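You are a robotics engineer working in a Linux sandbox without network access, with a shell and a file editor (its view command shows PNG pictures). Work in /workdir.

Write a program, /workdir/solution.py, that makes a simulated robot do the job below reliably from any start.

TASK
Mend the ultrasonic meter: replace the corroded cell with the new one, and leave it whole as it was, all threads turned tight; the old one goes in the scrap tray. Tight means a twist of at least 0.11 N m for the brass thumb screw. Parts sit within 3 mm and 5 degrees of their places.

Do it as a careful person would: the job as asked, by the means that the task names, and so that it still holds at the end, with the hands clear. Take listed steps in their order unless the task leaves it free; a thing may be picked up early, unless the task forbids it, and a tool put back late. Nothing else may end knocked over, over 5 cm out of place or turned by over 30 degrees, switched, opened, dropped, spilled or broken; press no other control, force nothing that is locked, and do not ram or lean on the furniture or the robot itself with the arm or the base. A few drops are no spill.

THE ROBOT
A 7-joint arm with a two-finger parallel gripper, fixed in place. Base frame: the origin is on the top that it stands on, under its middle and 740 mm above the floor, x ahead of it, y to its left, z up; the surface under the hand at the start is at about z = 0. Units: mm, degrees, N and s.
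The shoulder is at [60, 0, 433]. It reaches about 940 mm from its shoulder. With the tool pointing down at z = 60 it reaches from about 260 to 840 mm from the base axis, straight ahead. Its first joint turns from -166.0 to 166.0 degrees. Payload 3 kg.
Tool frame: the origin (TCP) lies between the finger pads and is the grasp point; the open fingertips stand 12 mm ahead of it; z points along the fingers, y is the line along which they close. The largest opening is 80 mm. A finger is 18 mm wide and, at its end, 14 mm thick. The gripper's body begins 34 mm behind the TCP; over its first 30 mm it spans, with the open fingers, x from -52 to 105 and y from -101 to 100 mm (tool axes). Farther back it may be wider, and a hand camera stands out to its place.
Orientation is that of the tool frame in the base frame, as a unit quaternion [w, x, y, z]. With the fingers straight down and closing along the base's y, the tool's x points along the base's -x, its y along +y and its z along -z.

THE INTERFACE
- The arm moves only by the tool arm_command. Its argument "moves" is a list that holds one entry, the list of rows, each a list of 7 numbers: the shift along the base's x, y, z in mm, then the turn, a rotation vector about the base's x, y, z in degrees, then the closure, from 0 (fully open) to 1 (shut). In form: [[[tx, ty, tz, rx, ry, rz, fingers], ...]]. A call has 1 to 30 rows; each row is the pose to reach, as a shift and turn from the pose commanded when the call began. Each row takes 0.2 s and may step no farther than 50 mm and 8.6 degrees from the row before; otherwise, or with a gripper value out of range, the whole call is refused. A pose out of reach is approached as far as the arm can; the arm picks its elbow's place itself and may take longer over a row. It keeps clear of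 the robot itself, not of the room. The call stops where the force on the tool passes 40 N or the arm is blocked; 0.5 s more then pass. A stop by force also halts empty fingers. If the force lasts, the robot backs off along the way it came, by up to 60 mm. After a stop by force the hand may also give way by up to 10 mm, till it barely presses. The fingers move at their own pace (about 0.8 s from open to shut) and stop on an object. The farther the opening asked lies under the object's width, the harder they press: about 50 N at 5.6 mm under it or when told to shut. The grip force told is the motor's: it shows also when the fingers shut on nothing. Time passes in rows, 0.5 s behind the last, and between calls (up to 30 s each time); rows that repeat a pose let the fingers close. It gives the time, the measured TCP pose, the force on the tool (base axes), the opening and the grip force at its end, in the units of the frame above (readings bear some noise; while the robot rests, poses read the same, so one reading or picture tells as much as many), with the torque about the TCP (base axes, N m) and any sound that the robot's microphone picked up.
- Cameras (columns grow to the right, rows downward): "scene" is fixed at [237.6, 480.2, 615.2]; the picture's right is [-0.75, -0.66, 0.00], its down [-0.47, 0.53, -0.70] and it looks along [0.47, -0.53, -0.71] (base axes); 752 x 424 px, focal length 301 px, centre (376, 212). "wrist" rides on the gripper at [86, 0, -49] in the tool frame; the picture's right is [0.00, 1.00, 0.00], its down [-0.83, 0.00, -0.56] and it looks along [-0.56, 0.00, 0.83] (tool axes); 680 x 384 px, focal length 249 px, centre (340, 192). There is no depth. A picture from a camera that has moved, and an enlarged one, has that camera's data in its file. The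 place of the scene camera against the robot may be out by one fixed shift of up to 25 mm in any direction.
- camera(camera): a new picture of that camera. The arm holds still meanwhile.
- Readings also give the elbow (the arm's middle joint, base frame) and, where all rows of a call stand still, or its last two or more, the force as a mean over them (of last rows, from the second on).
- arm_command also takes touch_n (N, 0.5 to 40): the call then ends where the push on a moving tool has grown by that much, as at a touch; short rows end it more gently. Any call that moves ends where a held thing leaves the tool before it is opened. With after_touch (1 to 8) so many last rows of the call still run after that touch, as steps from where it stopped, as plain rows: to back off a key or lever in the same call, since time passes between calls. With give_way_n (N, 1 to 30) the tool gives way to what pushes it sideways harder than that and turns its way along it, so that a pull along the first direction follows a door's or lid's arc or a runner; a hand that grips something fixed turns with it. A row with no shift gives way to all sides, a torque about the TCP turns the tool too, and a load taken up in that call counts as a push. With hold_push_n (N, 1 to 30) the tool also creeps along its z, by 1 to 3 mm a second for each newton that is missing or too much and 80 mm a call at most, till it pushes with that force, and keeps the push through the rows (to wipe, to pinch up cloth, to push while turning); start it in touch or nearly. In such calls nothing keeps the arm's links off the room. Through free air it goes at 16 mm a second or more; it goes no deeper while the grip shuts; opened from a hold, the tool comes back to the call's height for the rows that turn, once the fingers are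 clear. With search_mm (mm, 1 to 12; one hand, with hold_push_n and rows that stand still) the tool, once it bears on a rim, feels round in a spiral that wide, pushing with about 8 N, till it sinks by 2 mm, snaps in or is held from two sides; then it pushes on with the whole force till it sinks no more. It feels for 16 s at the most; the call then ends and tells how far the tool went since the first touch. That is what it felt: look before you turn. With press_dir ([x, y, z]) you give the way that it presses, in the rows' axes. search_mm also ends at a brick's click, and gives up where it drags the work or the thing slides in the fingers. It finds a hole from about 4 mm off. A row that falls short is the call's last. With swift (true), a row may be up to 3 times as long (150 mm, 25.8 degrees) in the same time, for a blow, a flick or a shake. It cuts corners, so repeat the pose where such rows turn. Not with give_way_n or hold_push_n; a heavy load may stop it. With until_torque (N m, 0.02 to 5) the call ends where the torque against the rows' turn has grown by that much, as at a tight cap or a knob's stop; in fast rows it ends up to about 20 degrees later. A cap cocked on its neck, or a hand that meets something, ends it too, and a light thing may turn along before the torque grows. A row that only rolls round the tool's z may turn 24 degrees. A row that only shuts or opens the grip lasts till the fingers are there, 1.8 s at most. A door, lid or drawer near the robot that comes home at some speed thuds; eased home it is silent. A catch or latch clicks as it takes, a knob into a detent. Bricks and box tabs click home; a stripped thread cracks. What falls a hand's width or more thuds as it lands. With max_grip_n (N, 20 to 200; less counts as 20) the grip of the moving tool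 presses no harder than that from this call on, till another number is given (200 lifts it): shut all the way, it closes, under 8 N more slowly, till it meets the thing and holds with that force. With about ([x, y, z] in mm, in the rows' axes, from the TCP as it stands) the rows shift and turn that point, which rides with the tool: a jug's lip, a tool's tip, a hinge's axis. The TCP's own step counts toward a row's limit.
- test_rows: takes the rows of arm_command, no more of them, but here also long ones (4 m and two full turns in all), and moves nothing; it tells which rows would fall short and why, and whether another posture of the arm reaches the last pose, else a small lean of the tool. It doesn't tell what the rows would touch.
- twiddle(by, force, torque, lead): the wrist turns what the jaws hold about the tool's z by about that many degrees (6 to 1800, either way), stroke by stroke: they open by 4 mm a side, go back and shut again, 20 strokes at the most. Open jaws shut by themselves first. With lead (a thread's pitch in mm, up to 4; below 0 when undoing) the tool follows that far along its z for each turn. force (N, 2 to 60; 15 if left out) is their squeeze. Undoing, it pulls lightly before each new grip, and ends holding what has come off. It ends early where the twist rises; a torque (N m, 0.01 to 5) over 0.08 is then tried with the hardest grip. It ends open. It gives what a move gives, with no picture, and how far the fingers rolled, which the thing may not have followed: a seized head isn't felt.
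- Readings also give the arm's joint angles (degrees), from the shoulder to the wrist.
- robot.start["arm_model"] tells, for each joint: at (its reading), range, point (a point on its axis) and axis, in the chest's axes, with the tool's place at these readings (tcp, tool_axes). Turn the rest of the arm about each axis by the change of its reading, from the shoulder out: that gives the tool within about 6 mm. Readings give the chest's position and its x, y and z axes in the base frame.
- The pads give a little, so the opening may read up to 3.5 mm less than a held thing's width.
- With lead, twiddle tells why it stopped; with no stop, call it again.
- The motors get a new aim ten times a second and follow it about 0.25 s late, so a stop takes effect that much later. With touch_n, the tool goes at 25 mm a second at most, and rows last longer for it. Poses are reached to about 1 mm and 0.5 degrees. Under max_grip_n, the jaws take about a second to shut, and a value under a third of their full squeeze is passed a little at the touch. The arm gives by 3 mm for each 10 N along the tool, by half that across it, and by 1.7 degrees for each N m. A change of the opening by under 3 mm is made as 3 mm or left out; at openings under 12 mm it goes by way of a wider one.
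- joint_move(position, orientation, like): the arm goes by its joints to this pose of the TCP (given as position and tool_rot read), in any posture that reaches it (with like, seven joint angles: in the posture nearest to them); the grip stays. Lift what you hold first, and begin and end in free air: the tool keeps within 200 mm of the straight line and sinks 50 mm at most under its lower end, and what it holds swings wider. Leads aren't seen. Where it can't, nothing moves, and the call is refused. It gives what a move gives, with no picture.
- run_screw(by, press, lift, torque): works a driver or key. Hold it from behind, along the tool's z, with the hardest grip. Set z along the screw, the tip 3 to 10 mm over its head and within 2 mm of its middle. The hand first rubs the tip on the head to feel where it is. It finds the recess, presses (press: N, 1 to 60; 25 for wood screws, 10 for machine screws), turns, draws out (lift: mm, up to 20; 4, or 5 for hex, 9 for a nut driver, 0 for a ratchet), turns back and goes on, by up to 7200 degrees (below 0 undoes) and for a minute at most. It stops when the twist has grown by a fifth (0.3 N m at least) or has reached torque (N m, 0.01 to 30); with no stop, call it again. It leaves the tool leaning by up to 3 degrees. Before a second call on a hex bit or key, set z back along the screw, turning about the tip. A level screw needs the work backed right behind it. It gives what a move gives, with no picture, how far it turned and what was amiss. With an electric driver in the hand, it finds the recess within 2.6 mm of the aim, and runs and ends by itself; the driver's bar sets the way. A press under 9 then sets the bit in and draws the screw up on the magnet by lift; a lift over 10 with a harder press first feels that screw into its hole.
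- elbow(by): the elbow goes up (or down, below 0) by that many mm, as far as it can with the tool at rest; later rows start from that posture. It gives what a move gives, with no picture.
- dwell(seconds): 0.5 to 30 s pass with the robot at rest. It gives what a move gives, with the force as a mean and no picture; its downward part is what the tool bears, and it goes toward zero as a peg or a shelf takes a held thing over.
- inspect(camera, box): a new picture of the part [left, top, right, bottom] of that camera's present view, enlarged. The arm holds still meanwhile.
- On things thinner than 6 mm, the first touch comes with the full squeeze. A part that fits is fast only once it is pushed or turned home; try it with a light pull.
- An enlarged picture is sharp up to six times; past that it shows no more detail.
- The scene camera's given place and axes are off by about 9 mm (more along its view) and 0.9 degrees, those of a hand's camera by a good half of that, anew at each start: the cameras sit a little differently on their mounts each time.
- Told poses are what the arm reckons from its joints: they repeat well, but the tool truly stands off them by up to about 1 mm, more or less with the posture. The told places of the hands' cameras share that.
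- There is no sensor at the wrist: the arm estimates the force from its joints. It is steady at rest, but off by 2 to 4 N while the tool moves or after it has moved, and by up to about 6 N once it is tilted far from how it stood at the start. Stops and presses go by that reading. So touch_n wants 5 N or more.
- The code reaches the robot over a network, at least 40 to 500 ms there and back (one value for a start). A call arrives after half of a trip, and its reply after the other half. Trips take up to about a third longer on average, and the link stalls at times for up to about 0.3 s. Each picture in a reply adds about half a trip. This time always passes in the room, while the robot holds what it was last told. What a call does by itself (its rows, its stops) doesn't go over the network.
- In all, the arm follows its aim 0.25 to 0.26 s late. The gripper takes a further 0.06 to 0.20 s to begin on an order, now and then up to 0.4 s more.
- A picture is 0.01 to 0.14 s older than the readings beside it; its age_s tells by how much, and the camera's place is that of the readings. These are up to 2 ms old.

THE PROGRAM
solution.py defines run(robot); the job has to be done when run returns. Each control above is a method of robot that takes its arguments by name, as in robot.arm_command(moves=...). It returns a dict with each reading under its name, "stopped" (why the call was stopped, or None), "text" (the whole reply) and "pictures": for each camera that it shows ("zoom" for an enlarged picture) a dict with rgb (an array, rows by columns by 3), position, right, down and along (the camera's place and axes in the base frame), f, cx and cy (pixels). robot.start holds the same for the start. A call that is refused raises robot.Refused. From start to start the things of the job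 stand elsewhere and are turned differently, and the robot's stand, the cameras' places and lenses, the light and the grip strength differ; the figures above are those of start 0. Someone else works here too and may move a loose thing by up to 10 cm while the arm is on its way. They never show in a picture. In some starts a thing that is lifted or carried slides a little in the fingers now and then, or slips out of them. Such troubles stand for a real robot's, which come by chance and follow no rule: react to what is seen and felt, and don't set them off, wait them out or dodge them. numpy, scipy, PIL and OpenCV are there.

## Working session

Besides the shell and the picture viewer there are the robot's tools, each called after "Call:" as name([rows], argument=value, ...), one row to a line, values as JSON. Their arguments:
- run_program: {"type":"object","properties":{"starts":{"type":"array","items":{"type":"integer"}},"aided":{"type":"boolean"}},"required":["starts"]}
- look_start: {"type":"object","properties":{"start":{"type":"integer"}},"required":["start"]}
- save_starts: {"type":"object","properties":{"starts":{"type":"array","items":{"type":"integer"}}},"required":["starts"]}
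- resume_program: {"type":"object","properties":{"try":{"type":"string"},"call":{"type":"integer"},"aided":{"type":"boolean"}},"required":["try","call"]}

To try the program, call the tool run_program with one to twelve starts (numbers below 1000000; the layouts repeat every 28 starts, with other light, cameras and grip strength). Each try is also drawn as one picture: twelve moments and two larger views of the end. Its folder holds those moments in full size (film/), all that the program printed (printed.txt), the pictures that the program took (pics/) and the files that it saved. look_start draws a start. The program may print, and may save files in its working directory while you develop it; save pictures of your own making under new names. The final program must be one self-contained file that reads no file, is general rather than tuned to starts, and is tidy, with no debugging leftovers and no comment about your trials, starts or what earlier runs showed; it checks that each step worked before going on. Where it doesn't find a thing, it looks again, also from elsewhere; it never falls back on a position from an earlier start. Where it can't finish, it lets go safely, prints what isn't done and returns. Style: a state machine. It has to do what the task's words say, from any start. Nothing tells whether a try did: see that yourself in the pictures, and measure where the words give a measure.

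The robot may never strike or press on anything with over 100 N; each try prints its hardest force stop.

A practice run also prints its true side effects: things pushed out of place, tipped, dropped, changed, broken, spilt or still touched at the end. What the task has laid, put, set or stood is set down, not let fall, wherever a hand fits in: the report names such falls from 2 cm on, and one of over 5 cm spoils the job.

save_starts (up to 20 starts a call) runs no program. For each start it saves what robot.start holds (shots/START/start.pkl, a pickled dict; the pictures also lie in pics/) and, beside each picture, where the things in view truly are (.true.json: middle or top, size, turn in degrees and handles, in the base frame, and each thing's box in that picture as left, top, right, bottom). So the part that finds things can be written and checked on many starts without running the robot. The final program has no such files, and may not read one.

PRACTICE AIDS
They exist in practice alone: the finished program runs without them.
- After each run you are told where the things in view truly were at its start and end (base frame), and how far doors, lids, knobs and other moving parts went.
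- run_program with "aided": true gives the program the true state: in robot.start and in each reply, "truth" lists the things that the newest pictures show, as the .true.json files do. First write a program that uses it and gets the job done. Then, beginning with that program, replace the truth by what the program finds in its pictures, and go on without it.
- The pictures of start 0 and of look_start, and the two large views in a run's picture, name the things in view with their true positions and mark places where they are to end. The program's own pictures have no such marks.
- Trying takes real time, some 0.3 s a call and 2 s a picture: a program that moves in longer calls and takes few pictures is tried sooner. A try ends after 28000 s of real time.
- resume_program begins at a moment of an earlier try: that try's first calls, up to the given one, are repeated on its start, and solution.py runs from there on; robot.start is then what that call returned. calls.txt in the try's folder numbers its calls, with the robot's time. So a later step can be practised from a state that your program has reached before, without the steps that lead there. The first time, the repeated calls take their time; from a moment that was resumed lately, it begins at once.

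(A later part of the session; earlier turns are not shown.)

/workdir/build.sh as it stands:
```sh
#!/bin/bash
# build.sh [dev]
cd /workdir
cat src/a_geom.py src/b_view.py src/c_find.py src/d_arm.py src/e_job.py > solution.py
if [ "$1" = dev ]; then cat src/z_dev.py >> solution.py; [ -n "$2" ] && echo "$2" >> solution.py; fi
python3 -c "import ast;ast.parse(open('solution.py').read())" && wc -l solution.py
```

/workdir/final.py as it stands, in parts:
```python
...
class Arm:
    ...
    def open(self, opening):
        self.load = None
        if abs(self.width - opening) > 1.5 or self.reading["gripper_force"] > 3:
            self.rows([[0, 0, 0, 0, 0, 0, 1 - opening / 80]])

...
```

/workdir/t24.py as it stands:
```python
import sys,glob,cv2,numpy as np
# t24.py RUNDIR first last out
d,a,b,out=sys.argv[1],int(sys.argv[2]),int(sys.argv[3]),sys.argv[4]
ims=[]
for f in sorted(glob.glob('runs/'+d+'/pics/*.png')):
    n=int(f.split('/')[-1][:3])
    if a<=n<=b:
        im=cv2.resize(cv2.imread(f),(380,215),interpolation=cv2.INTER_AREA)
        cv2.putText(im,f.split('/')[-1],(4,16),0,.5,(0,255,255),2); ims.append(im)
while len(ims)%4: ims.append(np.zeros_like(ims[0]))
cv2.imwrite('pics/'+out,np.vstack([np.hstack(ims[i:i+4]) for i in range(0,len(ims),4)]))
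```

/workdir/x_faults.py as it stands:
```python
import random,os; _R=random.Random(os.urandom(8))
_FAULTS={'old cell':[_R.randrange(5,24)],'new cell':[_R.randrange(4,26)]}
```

```bash
cd /workdir && for s in 7 23 8027; do echo == $s; grep -n -A11 -m1 "== fetch_cell" runs/106_start$s/log.txt | cut -c1-230 | cut -d: -f2-; done; python3 t24.py 106_start7 140 160 x.png
```

```text
== 7
 278.7 == fetch_cell (call 114)
29- 282.5 find_cell (111.4 456.0 10.9 y-146.5 p0.3 r0.0)   TRUE new cell [111.0, 457.0, 9.0] y-146.0 t0
30- 282.5 plan_cell_grasp (111.4 456.0 10.9 y-146.5 p0.3 r0.0) cost 47.0 op 80 w 50 tool (100.0 453.5 27.5 y123.5 p6.0 r-0.3)   TRUE new cell [111.0, 457.0, 9.0] y-146.0 t0
31- 300.8 find_cell (109.9 456.6 9.9 y-147.5 p1.9 r0.0)   TRUE new cell [111.0, 457.0, 9.0] y-146.0 t0
32- 300.8 plan_cell_grasp (110.5 456.2 9.0 y-146.4 p0.4 r0.0) cost 47.0 op 80 w 50 tool (99.0 453.7 25.6 y123.6 p6.0 r-0.4)   TRUE new cell [111.0, 457.0, 9.0] y-146.0 t0
 the force on the tool changed by as much as was aske 
1605', 'take:1258']
35- 318.3 == back_off (call 123)
36- 321.3 == fetch_cell (call 125)
37- 324.3 find_cell (151.0 466.6 11.0 y-145.7 p-0.8 r-0.0)   TRUE new cell [151.0, 467.0, 9.0] y-145.0 t7
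38- 324.3 plan_cell_grasp (151.0 466.6 11.0 y-145.7 p-0.8 r-0.0) none   TRUE new cell [151.0, 467.0, 9.0] y-145.0 t7
39- 336.5 find_cell (150.6 466.3 10.3 y-144.7 p-0.7 r0.0)   TRUE new cell [151.0, 467.0, 9.0] y-145.0 t7
== 23
 236.7 == fetch_cell (call 115)
30- 239.1 find_cell (289.3 459.4 10.2 y-84.3 p0.4 r-0.1)   TRUE new cell [290.0, 459.0, 9.0] y-85.0 t0
31- 239.1 plan_cell_grasp (289.3 459.4 10.2 y-84.3 p0.4 r-0.1) cost 4.5 op 34 w 18 tool (289.3 459.4 14.7 y-84.3 p0.4 r0.1)   TRUE new cell [290.0, 459.0, 9.0] y-85.0 t0
32- 242.9 find_cell (230.8 473.3 9.8 y176.4 p-0.4 r-0.0)   TRUE new cell [221.0, 476.0, 9.0] y177.0 t71
33- 242.9 == fetch_cell (call 120)
34- 244.8 find_cell (200.2 482.5 9.7 y177.5 p-0.5 r0.0)   TRUE new cell [200.0, 482.0, 9.0] y177.0 t53
35- 244.8 plan_cell_grasp (200.2 482.5 9.7 y177.5 p-0.5 r0.0) cost 4.5 op 34 w 18 tool (200.2 482.5 14.2 y-2.5 p0.5 r0.0)   TRUE new cell [200.0, 482.0, 9.0] y177.0 t53
36- 248.0 find_cell (200.5 482.9 9.6 y177.5 p-0.2 r0.0)   TRUE new cell [200.0, 482.0, 9.0] y177.0 t53
37- 248.0 plan_cell_grasp (200.0 482.9 9.0 y177.6 p0.6 r0.0) cost 4.5 op 34 w 18 tool (200.0 482.9 13.5 y-2.4 p-0.6 r0.0)   TRUE new cell [200.0, 482.0, 9.0] y177.0 t53
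38- 254.7 == insert_cell (call 128)
39-   way new cell [38, 38, 38, 38, 38, 38, 38, 38, 38, 38, 38, 38, 79, 79, 104, 104, 121, 121, 121, 129]
40- 260.1 fit_held_cell (490.0 387.9 125.1 y-179.6 p-1.3 r6.9) guess (490.0 387.4 124.9 y-180.0 p-0.2 r6.9)   TRUE new cell [490.0, 387.0, 125.0] y-180.0 t48
== 8027
 257.3 == fetch_cell (call 114)
30- 260.8 find_cell (466.5 517.4 9.8 y-103.2 p0.9 r0.0)   TRUE new cell [467.0, 517.0, 9.0] y-103.0 t0
31- 260.8 plan_cell_grasp (466.5 517.4 9.8 y-103.2 p0.9 r0.0) cost 4.5 op 34 w 18 tool (466.5 517.4 14.3 y-103.2 p0.9 r-0.0)   TRUE new cell [467.0, 517.0, 9.0] y-103.0 t0
32- 265.3 find_cell None   TRUE new cell [414.0, 607.0, 9.0] y-102.0 t159
33- 265.3 == fetch_cell (call 119)
34- 267.2 find_cell (414.3 606.0 10.1 y-101.8 p0.5 r0.1)   TRUE new cell [414.0, 607.0, 9.0] y-102.0 t159
35- 267.2 plan_cell_grasp (414.3 606.0 10.1 y-101.8 p0.5 r0.1) cost 4.5 op 34 w 18 tool (414.3 606.1 14.6 y-101.8 p0.5 r-0.1)   TRUE new cell [414.0, 607.0, 9.0] y-102.0 t159
36- 269.4 find_cell (414.5 606.4 9.6 y-102.1 p0.4 r-0.0)   TRUE new cell [414.0, 607.0, 9.0] y-102.0 t159
37- 269.4 plan_cell_grasp (414.5 606.5 9.5 y-102.1 p0.4 r0.0) cost 4.5 op 34 w 18 tool (414.5 606.5 14.0 y-102.1 p0.4 r0.0)   TRUE new cell [414.0, 607.0, 9.0] y-102.0 t159
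38- 276.8 == insert_cell (call 127)
39-   way new cell [39, 39, 45, 45, 45, 45, 45, 45, 45, 45, 65, 71, 77, 81, 94, 115, 121, 129]
40- 281.8 fit_held_cell (540.5 386.7 121.4 y-179.9 p-0.4 r7.0) guess (540.1 387.1 124.9 y-179.9 p-0.1 r7.0)   TRUE new cell [540.0, 387.0, 122.0] y-180.0 t151
```

View /workdir/pics/x.png

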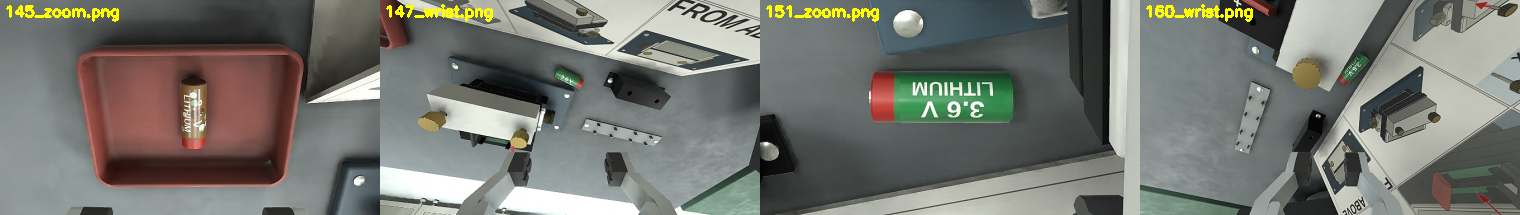

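```bash
cd /workdir && sed -n '33,34p' runs/106_start7/log.txt; sed -n '119,126p' runs/106_start7/calls.txt; python3 - <<'EOF'
import glob,re,numpy as np
# how often has the new cell been moved, and in which runs of layout 7
n=0;moved=[]
for d in sorted(glob.glob('runs/*_start*')):
    try: log=open(d+'/log.txt').read(); p=open(d+'/printed.txt').read()
    except: continue
    if int(d[5:8])<30 or '[drop' in p or '== fetch_cell' not in log or '== survey' not in log: continue
    n+=1
    part=log.split('== insert_cell')[0]
    ps=[tuple(map(float,m)) for m in re.findall(r'TRUE new cell \[([-\d.]+), ([-\d.]+), ',part)]
    if ps and max(np.hypot(x-ps[0][0],y-ps[0][1]) for x,y in ps)>8:
        moved.append((d[5:],int(d.split('start')[1])%28,int(np.hypot(ps[-1][0]-ps[0][0],ps[-1][1]-ps[0][1])),'did not close' in part,'met something on the way down' in part,'FAIL' if 'Stopped' in p else ''))
print(n,len(moved))
for m in moved: print(m)
EOF
```

```text
     #121 arm_command t315.2 p[98.5, 455.1, 29.3] F[0.1, -0.9, -0.4] w79.8 g0.1 J7 -176 stopped in row 8: the force on the tool changed by as much as was aske 
       !! Blocked ('the fingers did not close on the new cell',) at ['fetch_cell:1605', 'take:1258']
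119 301.1 s inspect
120 312.6 s arm_command
121 315.2 s arm_command
122 316.4 s arm_command
123 318.3 s arm_command
124 319.5 s arm_command
125 321.3 s arm_command
126 324.3 s arm_command
154 5
('037_start24', 24, 61, False, False, '')
('068_start1027', 19, 69, False, False, '')
('106_start23', 23, 92, False, False, '')
('106_start7', 7, 41, True, False, 'FAIL')
('106_start8027', 19, 104, False, False, '')
```

```bash
cd /workdir; python3 mk_margins.py "$(cat x_faults.py | sed 's/randrange(5,24)/randrange(5,34)/; s/randrange(4,26)/randrange(4,32)/')"
```

```text
1876 solution.py
```

Call:
run_program(starts=[8008,8011,8012,8013,8014,8016,8019,8021,8026,8028,8033,8035], aided=true)

```text
start 8008: the program ran to its end; ended at 642 s after 270 calls; force stops 0; side effects: none; picture: runs/107_start8008/film.png
truly, at the start (base frame, mm): white battery cover middle [540.0, 192.0, 92.0], turned 180.0 degrees; new cell middle [378.0, 320.0, 9.0], turned -49.0 degrees; brass thumb screw middle [584.0, 192.0, 97.0], turned -180.0 degrees; brass thumb screw middle [496.0, 192.0, 97.0], turned -180.0 degrees; scrap tray top [770.0, 70.0, 4.0], turned 0.0 degrees
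truly, at the end (base frame, mm): white battery cover middle [540.0, 193.0, 92.0], turned -180.0 degrees; brass thumb screw middle [584.0, 192.0, 97.0], turned -29.0 degrees; brass thumb screw middle [496.0, 192.0, 97.0], turned -33.0 degrees; corroded cell middle [772.0, 69.0, 13.0], turned 180.0 degrees; scrap tray top [770.0, 70.0, 4.0], turned 0.0 degrees; scrap tray middle [770.0, 70.0, 15.0], turned 180.0 degrees; leaflet middle [461.0, -140.0, 133.0], turned 178.0 degrees
L S [elbow 55>55] [elbow 107>45] u u fC pC pull bin [drop old cell] !Dropped(old cell) BACK fc bin ct fc ins [drop new cell] !Dropped(new cell) BACK fc ins cc fC sC s s t t W | lean -67..117 mast 347

start 8011: the program ran to its end; ended at 613 s after 253 calls; force stops 0; side effects: none; picture: runs/107_start8011/film.png
truly, at the start (base frame, mm): white battery cover middle [490.0, 192.0, 92.0], turned 180.0 degrees; new cell middle [326.0, 258.0, 9.0], turned 14.0 degrees; brass thumb screw middle [534.0, 192.0, 97.0], turned -180.0 degrees; brass thumb screw middle [446.0, 192.0, 97.0], turned -180.0 degrees; scrap tray top [720.0, 70.0, 4.0], turned 0.0 degrees
truly, at the end (base frame, mm): white battery cover middle [490.0, 192.0, 92.0], turned -180.0 degrees; brass thumb screw middle [534.0, 192.0, 97.0], turned -30.0 degrees; brass thumb screw middle [446.0, 192.0, 97.0], turned -31.0 degrees; corroded cell middle [719.0, 71.0, 13.0], turned -180.0 degrees; scrap tray top [720.0, 70.0, 4.0], turned 0.0 degrees; leaflet middle [439.0, -116.0, 133.0], turned -175.0 degrees; scrap tray middle [720.0, 70.0, 15.0], turned 180.0 degrees
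L S [elbow 53>53] [elbow 116>61] u u fC pC pull bin [drop old cell] !Dropped(old cell) BACK fc ct fc ins [drop new cell] !Dropped(new cell) BACK fc ins cc fC sC s s t t W | lean -102..104 mast 302

start 8012: the program ran to its end; ended at 573 s after 263 calls; force stops 0; side effects: none; picture: runs/107_start8012/film.png
truly, at the start (base frame, mm): white battery cover middle [458.0, 235.0, 92.0], turned -135.0 degrees; new cell middle [250.0, 278.0, 9.0], turned 114.0 degrees; brass thumb screw middle [489.0, 266.0, 97.0], turned -135.0 degrees; brass thumb screw middle [427.0, 204.0, 97.0], turned -135.0 degrees; scrap tray top [707.0, 311.0, 4.0], turned 45.0 degrees
truly, at the end (base frame, mm): white battery cover middle [458.0, 234.0, 92.0], turned -135.0 degrees; brass thumb screw middle [489.0, 266.0, 97.0], turned 13.0 degrees; brass thumb screw middle [427.0, 204.0, 97.0], turned 13.0 degrees; corroded cell middle [708.0, 309.0, 13.0], turned -135.0 degrees; scrap tray top [707.0, 311.0, 4.0], turned 45.0 degrees; scrap tray middle [707.0, 311.0, 15.0], turned -135.0 degrees; leaflet middle [703.0, 11.0, 133.0], turned -139.0 degrees
L S [elbow 68>36] [elbow 40>40] [elbow 81>63] u u fC pC pull bin [drop old cell] !Dropped(old cell) BACK fc bin ct fc ins [drop new cell] !Dropped(new cell) BACK fc ins cc fC sC s s t t W | lean -62..101 mast 291

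start 8013: the program ran to its end; ended at 648 s after 266 calls; force stops 0; side effects: none; picture: runs/107_start8013/film.png
truly, at the start (base frame, mm): white battery cover middle [440.0, 292.0, 92.0], turned 180.0 degrees; new cell middle [250.0, 325.0, 11.0], turned -118.0 degrees; brass thumb screw middle [484.0, 292.0, 97.0], turned -180.0 degrees; brass thumb screw middle [396.0, 292.0, 97.0], turned -180.0 degrees; scrap tray top [670.0, 170.0, 4.0], turned 0.0 degrees; leaflet middle [507.0, -43.0, 133.0], turned -177.0 degrees; scrap tray middle [670.0, 170.0, 15.0], turned 180.0 degrees
truly, at the end (base frame, mm): white battery cover middle [441.0, 292.0, 92.0], turned -180.0 degrees; brass thumb screw middle [484.0, 292.0, 97.0], turned -29.0 degrees; brass thumb screw middle [396.0, 292.0, 97.0], turned -32.0 degrees; corroded cell middle [669.0, 170.0, 13.0], turned -180.0 degrees; scrap tray top [670.0, 170.0, 4.0], turned 0.0 degrees; scrap tray middle [670.0, 170.0, 15.0], turned -180.0 degrees; leaflet middle [507.0, -43.0, 133.0], turned -177.0 degrees
L S u u fC pC pull bin [drop old cell] !Dropped(old cell) BACK fc ct fc ins [drop new cell] !Dropped(new cell) BACK fc ins lay_cell_down fc ins cc fC sC s s t t W | lean -70..94 mast 285

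start 8014: the program ran to its end; ended at 379 s after 175 calls; force stops 0; side effects: sv cell on the floor; picture: runs/107_start8014/film.png
truly, at the start (base frame, mm): white battery cover middle [105.0, 588.0, 92.0], turned -135.0 degrees; new cell middle [4.0, 472.0, 13.0], turned 16.0 degrees; brass thumb screw middle [137.0, 619.0, 97.0], turned -135.0 degrees; brass thumb screw middle [74.0, 557.0, 97.0], turned -135.0 degrees; scrap tray top [354.0, 664.0, 4.0], turned 45.0 degrees; leaflet middle [409.0, 417.0, 133.0], turned -131.0 degrees
truly, at the end (base frame, mm): white battery cover middle [146.0, 548.0, 98.0], turned -135.0 degrees; new cell middle [-245.0, 854.0, -731.0], turned -26.0 degrees; brass thumb screw middle [177.0, 578.0, 108.0], turned 54.0 degrees; corroded cell middle [355.0, 664.0, 13.0], turned -135.0 degrees; scrap tray top [354.0, 664.0, 4.0], turned 45.0 degrees; leaflet middle [409.0, 417.0, 133.0], turned -131.0 degrees; scrap tray middle [354.0, 664.0, 15.0], turned -135.0 degrees
Stopped: the new cell was not found. Not done: the new cell is not in the meter; the cover is not on the meter; the thumb screws are not tight.
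L S [elbow -41>-41] [elbow -66>-36] u u fC pC pull bin [drop old cell] !Dropped(old cell) BACK fc bin ct fc ins [drop new cell] !Dropped(new cell) BACK fc !Unfinished(the new cell was not found) | lean -129..56 mast 193

start 8016: the program ran to its end; ended at 378 s after 236 calls; force stops 0; side effects: none; picture: runs/107_start8016/film.png
truly, at the start (base frame, mm): white battery cover middle [518.0, -104.0, 92.0], turned 135.0 degrees; new cell middle [369.0, -46.0, 9.0], turned -173.0 degrees; brass thumb screw middle [549.0, -136.0, 97.0], turned 135.0 degrees; brass thumb screw middle [487.0, -73.0, 97.0], turned 135.0 degrees; scrap tray top [594.0, -353.0, 4.0], turned -45.0 degrees; leaflet middle [330.0, -374.0, 133.0], turned 127.0 degrees
truly, at the end (base frame, mm): white battery cover middle [480.0, -142.0, 98.0], turned 135.0 degrees; new cell middle [381.0, -38.0, 9.0], turned -174.0 degrees; brass thumb screw middle [511.0, -173.0, 108.0], turned -31.0 degrees; brass thumb screw middle [449.0, -111.0, 108.0], turned -31.0 degrees; corroded cell middle [594.0, -352.0, 13.0], turned 136.0 degrees; scrap tray top [594.0, -353.0, 4.0], turned -45.0 degrees; leaflet middle [330.0, -374.0, 133.0], turned 127.0 degrees; scrap tray middle [594.0, -353.0, 15.0], turned 135.0 degrees
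Stopped: the step fetch_cell failed again and again. Not done: the new cell is not in the meter; the cover is not on the meter; the thumb screws are not tight.
L S u u fC pC pull bin [drop old cell] !Dropped(old cell) BACK fc bin ct fc ins [drop new cell] !Dropped(new cell) BACK fc fc fc fc fc fc fc fc fc fc fc fc fc fc fc fc fc fc fc fc fc fc | lean -56..52 mast 281

start 8019: the program ran to its end; ended at 611 s after 268 calls; force stops 0; side effects: none; picture: runs/107_start8019/film.png
truly, at the start (base frame, mm): white battery cover middle [158.0, 490.0, 92.0], turned -90.0 degrees; new cell middle [184.0, 333.0, 12.0], turned -27.0 degrees; brass thumb screw middle [158.0, 534.0, 97.0], turned -90.0 degrees; brass thumb screw middle [158.0, 446.0, 97.0], turned -90.0 degrees; scrap tray top [280.0, 720.0, 4.0], turned 90.0 degrees; leaflet middle [475.0, 431.0, 133.0], turned -81.0 degrees
truly, at the end (base frame, mm): white battery cover middle [158.0, 490.0, 92.0], turned -90.0 degrees; brass thumb screw middle [158.0, 534.0, 97.0], turned 60.0 degrees; brass thumb screw middle [158.0, 446.0, 97.0], turned 58.0 degrees; corroded cell middle [276.0, 702.0, 13.0], turned 76.0 degrees; scrap tray top [280.0, 720.0, 4.0], turned 90.0 degrees; leaflet middle [475.0, 431.0, 133.0], turned -81.0 degrees; scrap tray middle [280.0, 720.0, 15.0], turned -90.0 degrees
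L S u u fC pC pull bin [drop old cell] !Dropped(old cell) BACK fc bin ct fc ins [drop new cell] !Dropped(new cell) BACK fc ins cc fC sC s s t t W | lean -69..107 mast 166

start 8021: the program ran to its end; ended at 591 s after 262 calls; force stops 0; side effects: none; picture: runs/107_start8021/film.png
truly, at the start (base frame, mm): white battery cover middle [458.0, 305.0, 92.0], turned -135.0 degrees; new cell middle [284.0, 197.0, 9.0], turned 94.0 degrees; brass thumb screw middle [489.0, 336.0, 97.0], turned -135.0 degrees; brass thumb screw middle [427.0, 274.0, 97.0], turned -135.0 degrees; scrap tray top [707.0, 382.0, 4.0], turned 45.0 degrees; leaflet middle [581.0, 24.0, 133.0], turned -127.0 degrees; scrap tray middle [707.0, 382.0, 15.0], turned -135.0 degrees
truly, at the end (base frame, mm): white battery cover middle [458.0, 306.0, 92.0], turned -135.0 degrees; brass thumb screw middle [489.0, 336.0, 97.0], turned 17.0 degrees; brass thumb screw middle [427.0, 274.0, 97.0], turned 15.0 degrees; corroded cell middle [693.0, 366.0, 13.0], turned -135.0 degrees; scrap tray top [707.0, 382.0, 4.0], turned 45.0 degrees; leaflet middle [581.0, 24.0, 133.0], turned -127.0 degrees; scrap tray middle [707.0, 382.0, 15.0], turned -135.0 degrees
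L S [elbow 38>38] [elbow 75>54] u u fC pC pull bin [drop old cell] !Dropped(old cell) BACK fc bin ct fc ins [drop new cell] !Dropped(new cell) BACK fc ins cc fC sC slid7 s s t t W | lean -87..86 mast 310

start 8026: the program ran to its end; ended at 572 s after 262 calls; force stops 0; side effects: none; picture: runs/107_start8026/film.png
truly, at the start (base frame, mm): white battery cover middle [208.0, 440.0, 92.0], turned -90.0 degrees; new cell middle [340.0, 328.0, 9.0], turned -165.0 degrees; brass thumb screw middle [208.0, 484.0, 97.0], turned -90.0 degrees; brass thumb screw middle [208.0, 396.0, 97.0], turned -90.0 degrees; scrap tray top [330.0, 670.0, 4.0], turned 90.0 degrees; leaflet middle [495.0, 500.0, 133.0], turned -90.0 degrees; scrap tray middle [330.0, 670.0, 15.0], turned -90.0 degrees
truly, at the end (base frame, mm): white battery cover middle [208.0, 440.0, 92.0], turned -90.0 degrees; brass thumb screw middle [208.0, 484.0, 97.0], turned 62.0 degrees; brass thumb screw middle [208.0, 396.0, 97.0], turned 61.0 degrees; corroded cell middle [321.0, 621.0, 13.0], turned -167.0 degrees; scrap tray top [330.0, 670.0, 4.0], turned 90.0 degrees; leaflet middle [495.0, 500.0, 133.0], turned -90.0 degrees; scrap tray middle [330.0, 670.0, 15.0], turned -90.0 degrees
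L S [elbow 55>55] [elbow 101>39] u u fC pC pull bin [drop old cell] !Dropped(old cell) BACK fc ct fc ins [drop new cell] !Dropped(new cell) BACK fc ins lay_cell_down fc ins cc fC sC s s t t W | lean -36..95 mast 188

start 8028: the program ran to its end; ended at 1553 s after 609 calls; force stops 0; side effects: none; picture: runs/107_start8028/film.png
truly, at the start (base frame, mm): white battery cover middle [540.0, 242.0, 92.0], turned 180.0 degrees; new cell middle [408.0, 41.0, 9.0], turned -4.0 degrees; brass thumb screw middle [584.0, 242.0, 97.0], turned -180.0 degrees; brass thumb screw middle [496.0, 242.0, 97.0], turned -180.0 degrees; scrap tray top [770.0, 120.0, 4.0], turned 0.0 degrees
truly, at the end (base frame, mm): white battery cover middle [540.0, 186.0, 98.0], turned 180.0 degrees; new cell middle [408.0, 41.0, 9.0], turned -4.0 degrees; brass thumb screw middle [584.0, 185.0, 108.0], turned 12.0 degrees; brass thumb screw middle [496.0, 185.0, 108.0], turned 8.0 degrees; corroded cell middle [553.0, 247.0, 100.0], turned -176.0 degrees; scrap tray top [770.0, 120.0, 4.0], turned 0.0 degrees; scrap tray middle [770.0, 120.0, 15.0], turned 180.0 degrees; leaflet middle [514.0, -116.0, 133.0], turned 177.0 degrees
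Stopped: the step fetch_cell failed again and again. Not done: the old cell is not in the scrap tray; the new cell is not in the meter; the cover is not on the meter; the thumb screws are not tight.
L S [elbow 42>42] [elbow 88>70] u u fC pC pull bin [drop old cell] !Dropped(old cell) BACK fc fc fc fc fc fc fc fc fc fc fc fc fc fc fc fc fc fc fc fc fc fc fc fc | lean -58..105 mast 304

start 8033: the program ran to its end; ended at 431 s after 214 calls; force stops 0; side effects: none; picture: runs/107_start8033/film.png
truly, at the start (base frame, mm): white battery cover middle [540.0, 242.0, 92.0], turned 180.0 degrees; new cell middle [400.0, 177.0, 9.0], turned 46.0 degrees; brass thumb screw middle [584.0, 242.0, 97.0], turned -180.0 degrees; brass thumb screw middle [496.0, 242.0, 97.0], turned -180.0 degrees; scrap tray top [770.0, 120.0, 4.0], turned 0.0 degrees; leaflet middle [460.0, -15.0, 133.0], turned 178.0 degrees
truly, at the end (base frame, mm): white battery cover middle [539.0, 139.0, 26.0], turned 176.0 degrees; new cell middle [540.0, 242.0, 91.0], turned -180.0 degrees; brass thumb screw middle [583.0, 132.0, 22.0], turned -29.0 degrees; corroded cell middle [771.0, 124.0, 13.0], turned 0.0 degrees; scrap tray top [770.0, 120.0, 4.0], turned 0.0 degrees; leaflet middle [460.0, -15.0, 133.0], turned 178.0 degrees; scrap tray middle [770.0, 120.0, 15.0], turned 180.0 degrees
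Stopped: the cover was not found. Not done: the cover is not on the meter; the thumb screws are not tight.
L S u u fC pC pull bin [drop old cell] !Dropped(old cell) BACK fc bin ct fc ins [drop new cell] !Dropped(new cell) BACK fc ins lay_cell_down fc fc ins cc fC !Unfinished(the cover was not found) | lean -68..79 mast 211

start 8035: the program ran to its end; ended at 383 s after 158 calls; force stops 0; side effects: none; picture: runs/107_start8035/film.png
truly, at the start (base frame, mm): white battery cover middle [540.0, 242.0, 92.0], turned 180.0 degrees; new cell middle [386.0, 216.0, 12.0], turned 95.0 degrees; brass thumb screw middle [584.0, 242.0, 97.0], turned -180.0 degrees; brass thumb screw middle [496.0, 242.0, 97.0], turned -180.0 degrees; scrap tray top [770.0, 120.0, 4.0], turned 0.0 degrees; leaflet middle [590.0, -79.0, 133.0], turned -174.0 degrees; scrap tray middle [770.0, 120.0, 15.0], turned 180.0 degrees
truly, at the end (base frame, mm): white battery cover middle [540.0, 184.0, 98.0], turned -179.0 degrees; new cell middle [386.0, 216.0, 12.0], turned 95.0 degrees; brass thumb screw middle [584.0, 184.0, 108.0], turned 14.0 degrees; brass thumb screw middle [495.0, 183.0, 108.0], turned 14.0 degrees; corroded cell middle [533.0, 224.0, 104.0], turned 92.0 degrees; scrap tray top [770.0, 120.0, 4.0], turned 0.0 degrees; leaflet middle [590.0, -79.0, 133.0], turned -174.0 degrees; scrap tray middle [770.0, 120.0, 15.0], turned 180.0 degrees
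Stopped: the old cell was not found. Not done: the old cell is not in the scrap tray; the new cell is not in the meter; the cover is not on the meter; the thumb screws are not tight.
L S u u fC pC pull bin [drop old cell] !Dropped(old cell) BACK fc fc fc fc fc !Unfinished(the old cell was not found) | lean -37..92 mast 244
```

```bash
cd /workdir && ls runs | tail -15 && cat runs/107_start8033/log.txt | head -200
```

```text
106_start8027
106_start8030
106_start8034
107_start8008
107_start8011
107_start8012
107_start8013
107_start8014
107_start8016
107_start8019
107_start8021
107_start8026
107_start8028
107_start8033
107_start8035
   0.0 == locate_meter (call 0)
   5.8 == survey (call 5)
  15.1 find_leaflet (467.7 81.9 0.0 y178.0 p0.0 r0.0)   TRUE leaflet [460.0, -15.0, 133.0] y178.0 t0
  32.0 calibrate 5 [-2.3, -1.12, -10.2, 0.12, -0.22, -0.24] (540.0 242.6 -0.0 y179.9 p0.0 r0.0)   TRUE ery cover [540.0, 242.0, 92.0] y180.0 t0
  32.0 find_leaflet (503.8 80.9 -0.0 y177.4 p0.0 r0.0)   TRUE leaflet [460.0, -15.0, 133.0] y178.0 t0
  32.0 find_tray (765.6 123.6 0.0 y179.1 p-0.0 r0.0)   TRUE crap tray [770.0, 120.0, 15.0] y180.0 t0
  32.0 find_cell (400.5 179.4 10.7 y45.1 p0.3 r-0.1)   TRUE new cell [400.0, 177.0, 9.0] y46.0 t0
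  32.0 == undo_screw (call 21)
 112.0 screw_is_held False 
 113.0 leave_screw (1, 'loose')   TRUE umb screw [584.0, 242.0, 97.0] y-180.0 t0 | umb screw [496.0, 242.0, 101.0] y13.0 t0
 113.0 == undo_screw (call 49)
 187.9 screw_is_held False 
 188.9 leave_screw (-1, 'loose')   TRUE umb screw [584.0, 242.0, 101.0] y12.0 t0 | umb screw [496.0, 242.0, 101.0] y13.0 t0
 188.9 == fetch_cover (call 77)
 192.1 fit_cover (540.4 242.4 77.4 y179.9 p0.1 r-0.0) guess (540.0 242.6 78.0 y179.9 p0.0 r0.0)   TRUE ery cover [540.0, 242.0, 92.0] y-180.0 t0
 200.2 == park_cover (call 85)
 200.2 fit_cover (539.8 243.3 104.9 y179.9 p0.1 r-0.2) guess (539.9 242.5 105.3 y179.9 p0.3 r-0.1)   TRUE ery cover [540.0, 243.0, 120.0] y180.0 t0
 205.4 fit_cover (539.7 185.8 99.9 y179.6 p0.1 r-12.9) guess (539.5 186.2 99.9 y179.7 p-0.0 r-12.8)   TRUE ery cover [539.0, 183.0, 114.0] y180.0 t13
 207.7 fit_cover (540.0 186.5 105.8 y179.8 p-0.4 r-0.1) guess (540.1 186.1 105.5 y179.9 p-0.4 r-0.1)   TRUE ery cover [540.0, 186.0, 120.0] y180.0 t0
 210.5 fit_cover (539.7 185.4 93.5 y179.8 p0.1 r0.0) guess (540.0 185.6 93.7 y179.8 p0.2 r-0.1)   TRUE ery cover [540.0, 185.0, 108.0] y180.0 t0
 215.7 fit_cover (540.6 186.1 83.6 y179.8 p0.0 r-0.1) guess (540.4 185.7 83.5 y179.8 p0.1 r0.0)   TRUE ery cover [540.0, 185.0, 98.0] y180.0 t0
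 215.7 == pull_old_cell (call 100)
 224.1 == bin_old_cell (call 105)
   way old cell [119, 130, 130, 130, 130, 130, 109, 109, 80, 80, 101, 109, 109, 109, 58, 58, 80, 80, 80, 58]
     DROP old cell [675.2, 240.2, 79.7]
       !! Dropped ('old cell',) at ['bin_old_cell:1636', 'travel:1203', 'move:963', 'follow:955', 'rows:943']
 228.3 == back_off (call 107)
 230.8 == fetch_cell (call 109)
 232.2 find_cell (670.2 252.5 9.4 y-0.1 p1.0 r-0.0)   TRUE oded cell [670.0, 252.0, 9.0] y0.0 t166
 232.2 plan_cell_grasp (670.2 252.5 9.4 y-0.1 p1.0 r-0.0) cost 4.5 op 34 w 18 tool (670.1 252.5 13.9 y-0.1 p1.0 r0.0)   TRUE oded cell [670.0, 252.0, 9.0] y0.0 t166
 241.9 find_cell (670.5 252.7 9.7 y-0.3 p0.2 r0.0)   TRUE oded cell [670.0, 252.0, 9.0] y0.0 t166
 241.9 plan_cell_grasp (670.3 252.7 9.4 y-0.3 p-0.0 r0.0) cost 4.5 op 34 w 18 tool (670.3 252.7 13.9 y-0.3 p-0.0 r0.0)   TRUE oded cell [670.0, 252.0, 9.0] y0.0 t166
 248.5 == bin_old_cell (call 118)
   way old cell [39, 39, 39, 54, 59, 59, 59, 59, 79, 79, 79, 58]
 252.4 find_tray (771.0 120.5 -0.0 y-180.0 p0.0 r0.0)   TRUE crap tray [770.0, 120.0, 15.0] y180.0 t0
   way old cell [58, 58, 58, 58]
 259.5 == check_tray (call 124)
 260.7 == fetch_cell (call 126)
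 263.9 find_cell (399.9 178.3 9.8 y45.0 p0.3 r-0.1)   TRUE new cell [400.0, 177.0, 9.0] y46.0 t0
 263.9 plan_cell_grasp (399.9 178.3 9.8 y45.0 p0.3 r-0.1) cost 4.5 op 34 w 18 tool (399.9 178.3 14.3 y-135.0 p-0.3 r-0.1)   TRUE new cell [400.0, 177.0, 9.0] y46.0 t0
 270.6 find_cell (400.1 178.0 8.4 y45.2 p0.6 r0.1)   TRUE new cell [400.0, 177.0, 9.0] y46.0 t0
 270.6 plan_cell_grasp (399.9 177.9 9.0 y45.1 p0.2 r0.0) cost 4.5 op 34 w 18 tool (399.9 177.9 13.5 y-134.9 p-0.2 r0.0)   TRUE new cell [400.0, 177.0, 9.0] y46.0 t0
 277.4 == insert_cell (call 135)
   way new cell [38, 46, 112, 112, 112, 112, 112, 112, 112, 112, 112, 104, 104, 104, 129, 129, 129, 129, 129, 129, 129, 129, 129, 121, 129]
     DROP new cell [540.2, 288.6, 129.7]
       !! Dropped ('new cell',) at ['insert_cell:1679', 'travel:1203', 'move:963', 'follow:955', 'rows:943']
 284.7 == back_off (call 137)
 287.2 == fetch_cell (call 139)
 288.7 find_cell (543.8 288.8 10.5 y-178.1 p-0.3 r-0.0)   TRUE new cell [543.0, 288.0, 9.0] y-178.0 t9
 288.7 plan_cell_grasp (543.8 288.8 10.5 y-178.1 p-0.3 r-0.0) cost 40.0 op 66 w 50 tool (543.6 294.6 18.6 y-88.2 p36.0 r-0.3)   TRUE new cell [543.0, 288.0, 9.0] y-178.0 t9
 303.8 find_cell (543.2 289.1 8.7 y-178.6 p0.4 r-0.0)   TRUE new cell [543.0, 288.0, 9.0] y-178.0 t9
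 303.8 plan_cell_grasp (543.2 289.1 9.0 y-178.5 p0.0 r0.0) cost 40.0 op 66 w 50 tool (543.0 295.0 17.1 y-88.5 p36.0 r0.0)   TRUE new cell [543.0, 288.0, 9.0] y-178.0 t9
 320.2 == insert_cell (call 148)
 320.2 == lay_cell_down (call 148)
   way new cell [41, 53, 53, 39, 39, 39, 39, 39, 39]
 327.0 == fetch_cell (call 152)
 328.4 find_cell (540.0 403.6 10.1 y179.9 p-0.2 r-0.0)   TRUE new cell [540.0, 403.0, 9.0] y180.0 t22
 328.4 plan_cell_grasp (540.0 403.6 10.1 y179.9 p-0.2 r-0.0) cost 4.5 op 34 w 18 tool (540.0 403.6 14.6 y179.9 p-0.2 r0.0)   TRUE new cell [540.0, 403.0, 9.0] y180.0 t22
 333.4 find_cell (499.3 368.3 9.7 y-126.0 p0.9 r-0.0)   TRUE new cell [499.0, 367.0, 9.0] y-125.0 t168
 333.4 == fetch_cell (call 157)
 335.5 find_cell (499.2 367.8 9.7 y-125.2 p-0.3 r-0.0)   TRUE new cell [499.0, 367.0, 9.0] y-125.0 t168
 335.5 plan_cell_grasp (499.2 367.8 9.7 y-125.2 p-0.3 r-0.0) cost 4.5 op 34 w 18 tool (499.2 367.8 14.2 y-125.2 p-0.3 r0.0)   TRUE new cell [499.0, 367.0, 9.0] y-125.0 t168
 339.0 find_cell (499.3 367.5 9.4 y-125.5 p0.1 r-0.0)   TRUE new cell [499.0, 367.0, 9.0] y-125.0 t168
 339.0 plan_cell_grasp (499.5 367.8 9.1 y-125.4 p-0.1 r0.0) cost 4.5 op 34 w 18 tool (499.5 367.7 13.6 y-125.4 p-0.1 r0.0)   TRUE new cell [499.0, 367.0, 9.0] y-125.0 t168
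 346.0 == insert_cell (call 165)
   way new cell [39, 80, 80, 80, 80, 88, 104, 121, 121, 129]
 349.5 fit_held_cell (539.3 288.1 125.2 y179.8 p-0.2 r7.1) guess (539.9 287.3 125.2 y-179.8 p-0.1 r7.1)   TRUE new cell [539.0, 287.0, 126.0] y180.0 t173
 351.3 fit_held_cell (539.8 242.5 125.5 y179.8 p0.3 r7.0) guess (539.8 242.6 125.2 y179.9 p0.2 r7.0)   TRUE new cell [539.0, 242.0, 126.0] y180.0 t173
 352.4 fit_held_cell (540.0 243.0 111.9 y179.9 p-0.3 r7.0) guess (540.0 243.1 112.3 y179.7 p-0.3 r7.0)   TRUE new cell [540.0, 242.0, 112.0] y180.0 t173
 359.4 == check_cell (call 176)
 365.9 find_cell (539.6 242.8 91.6 y179.9 p-0.7 r-0.0)   TRUE new cell [540.0, 242.0, 91.0] y-180.0 t171
 365.9 == fetch_cover (call 182)
 368.4 find_cover None   TRUE ery cover [539.0, 139.0, 26.0] y176.0 t135
 372.0 find_cover None   TRUE ery cover [539.0, 139.0, 26.0] y176.0 t135
 375.9 find_cover None   TRUE ery cover [539.0, 139.0, 26.0] y176.0 t135
 379.9 find_cover None   TRUE ery cover [539.0, 139.0, 26.0] y176.0 t135
 382.7 find_cover None   TRUE ery cover [539.0, 139.0, 26.0] y176.0 t135
 386.6 find_cover None   TRUE ery cover [539.0, 139.0, 26.0] y176.0 t135
 391.0 find_cover None   TRUE ery cover [539.0, 139.0, 26.0] y176.0 t135
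 399.4 find_cover None   TRUE ery cover [539.0, 139.0, 26.0] y176.0 t135
 404.1 find_cover None   TRUE ery cover [539.0, 139.0, 26.0] y176.0 t135
 408.7 find_cover None   TRUE ery cover [539.0, 139.0, 26.0] y176.0 t135
 412.8 find_cover None   TRUE ery cover [539.0, 139.0, 26.0] y176.0 t135
 417.4 find_cover None   TRUE ery cover [539.0, 139.0, 26.0] y176.0 t135
 422.4 find_cover None   TRUE ery cover [539.0, 139.0, 26.0] y176.0 t135
 426.4 find_cover None   TRUE ery cover [539.0, 139.0, 26.0] y176.0 t135
 428.8 find_cover None   TRUE ery cover [539.0, 139.0, 26.0] y176.0 t135
       !! Unfinished ('the cover was not found',) at ['fetch_cover:1446', 'search:1229']
END (540.0 242.6 -0.0 y179.9 p0.0 r0.0) ery cover [539.0, 139.0, 26.0] y176.0 t135 | new cell [540.0, 242.0, 91.0] y-180.0 t171 | crap tray [770.0, 120.0, 15.0] y180.0 t0 | oded cell [771.0, 124.0, 13.0] y0.0 t152 | umb screw [583.0, 132.0, 22.0] y-29.0 t132 | umb screw [495.0, 137.0, 23.0] y2.0 t134
```

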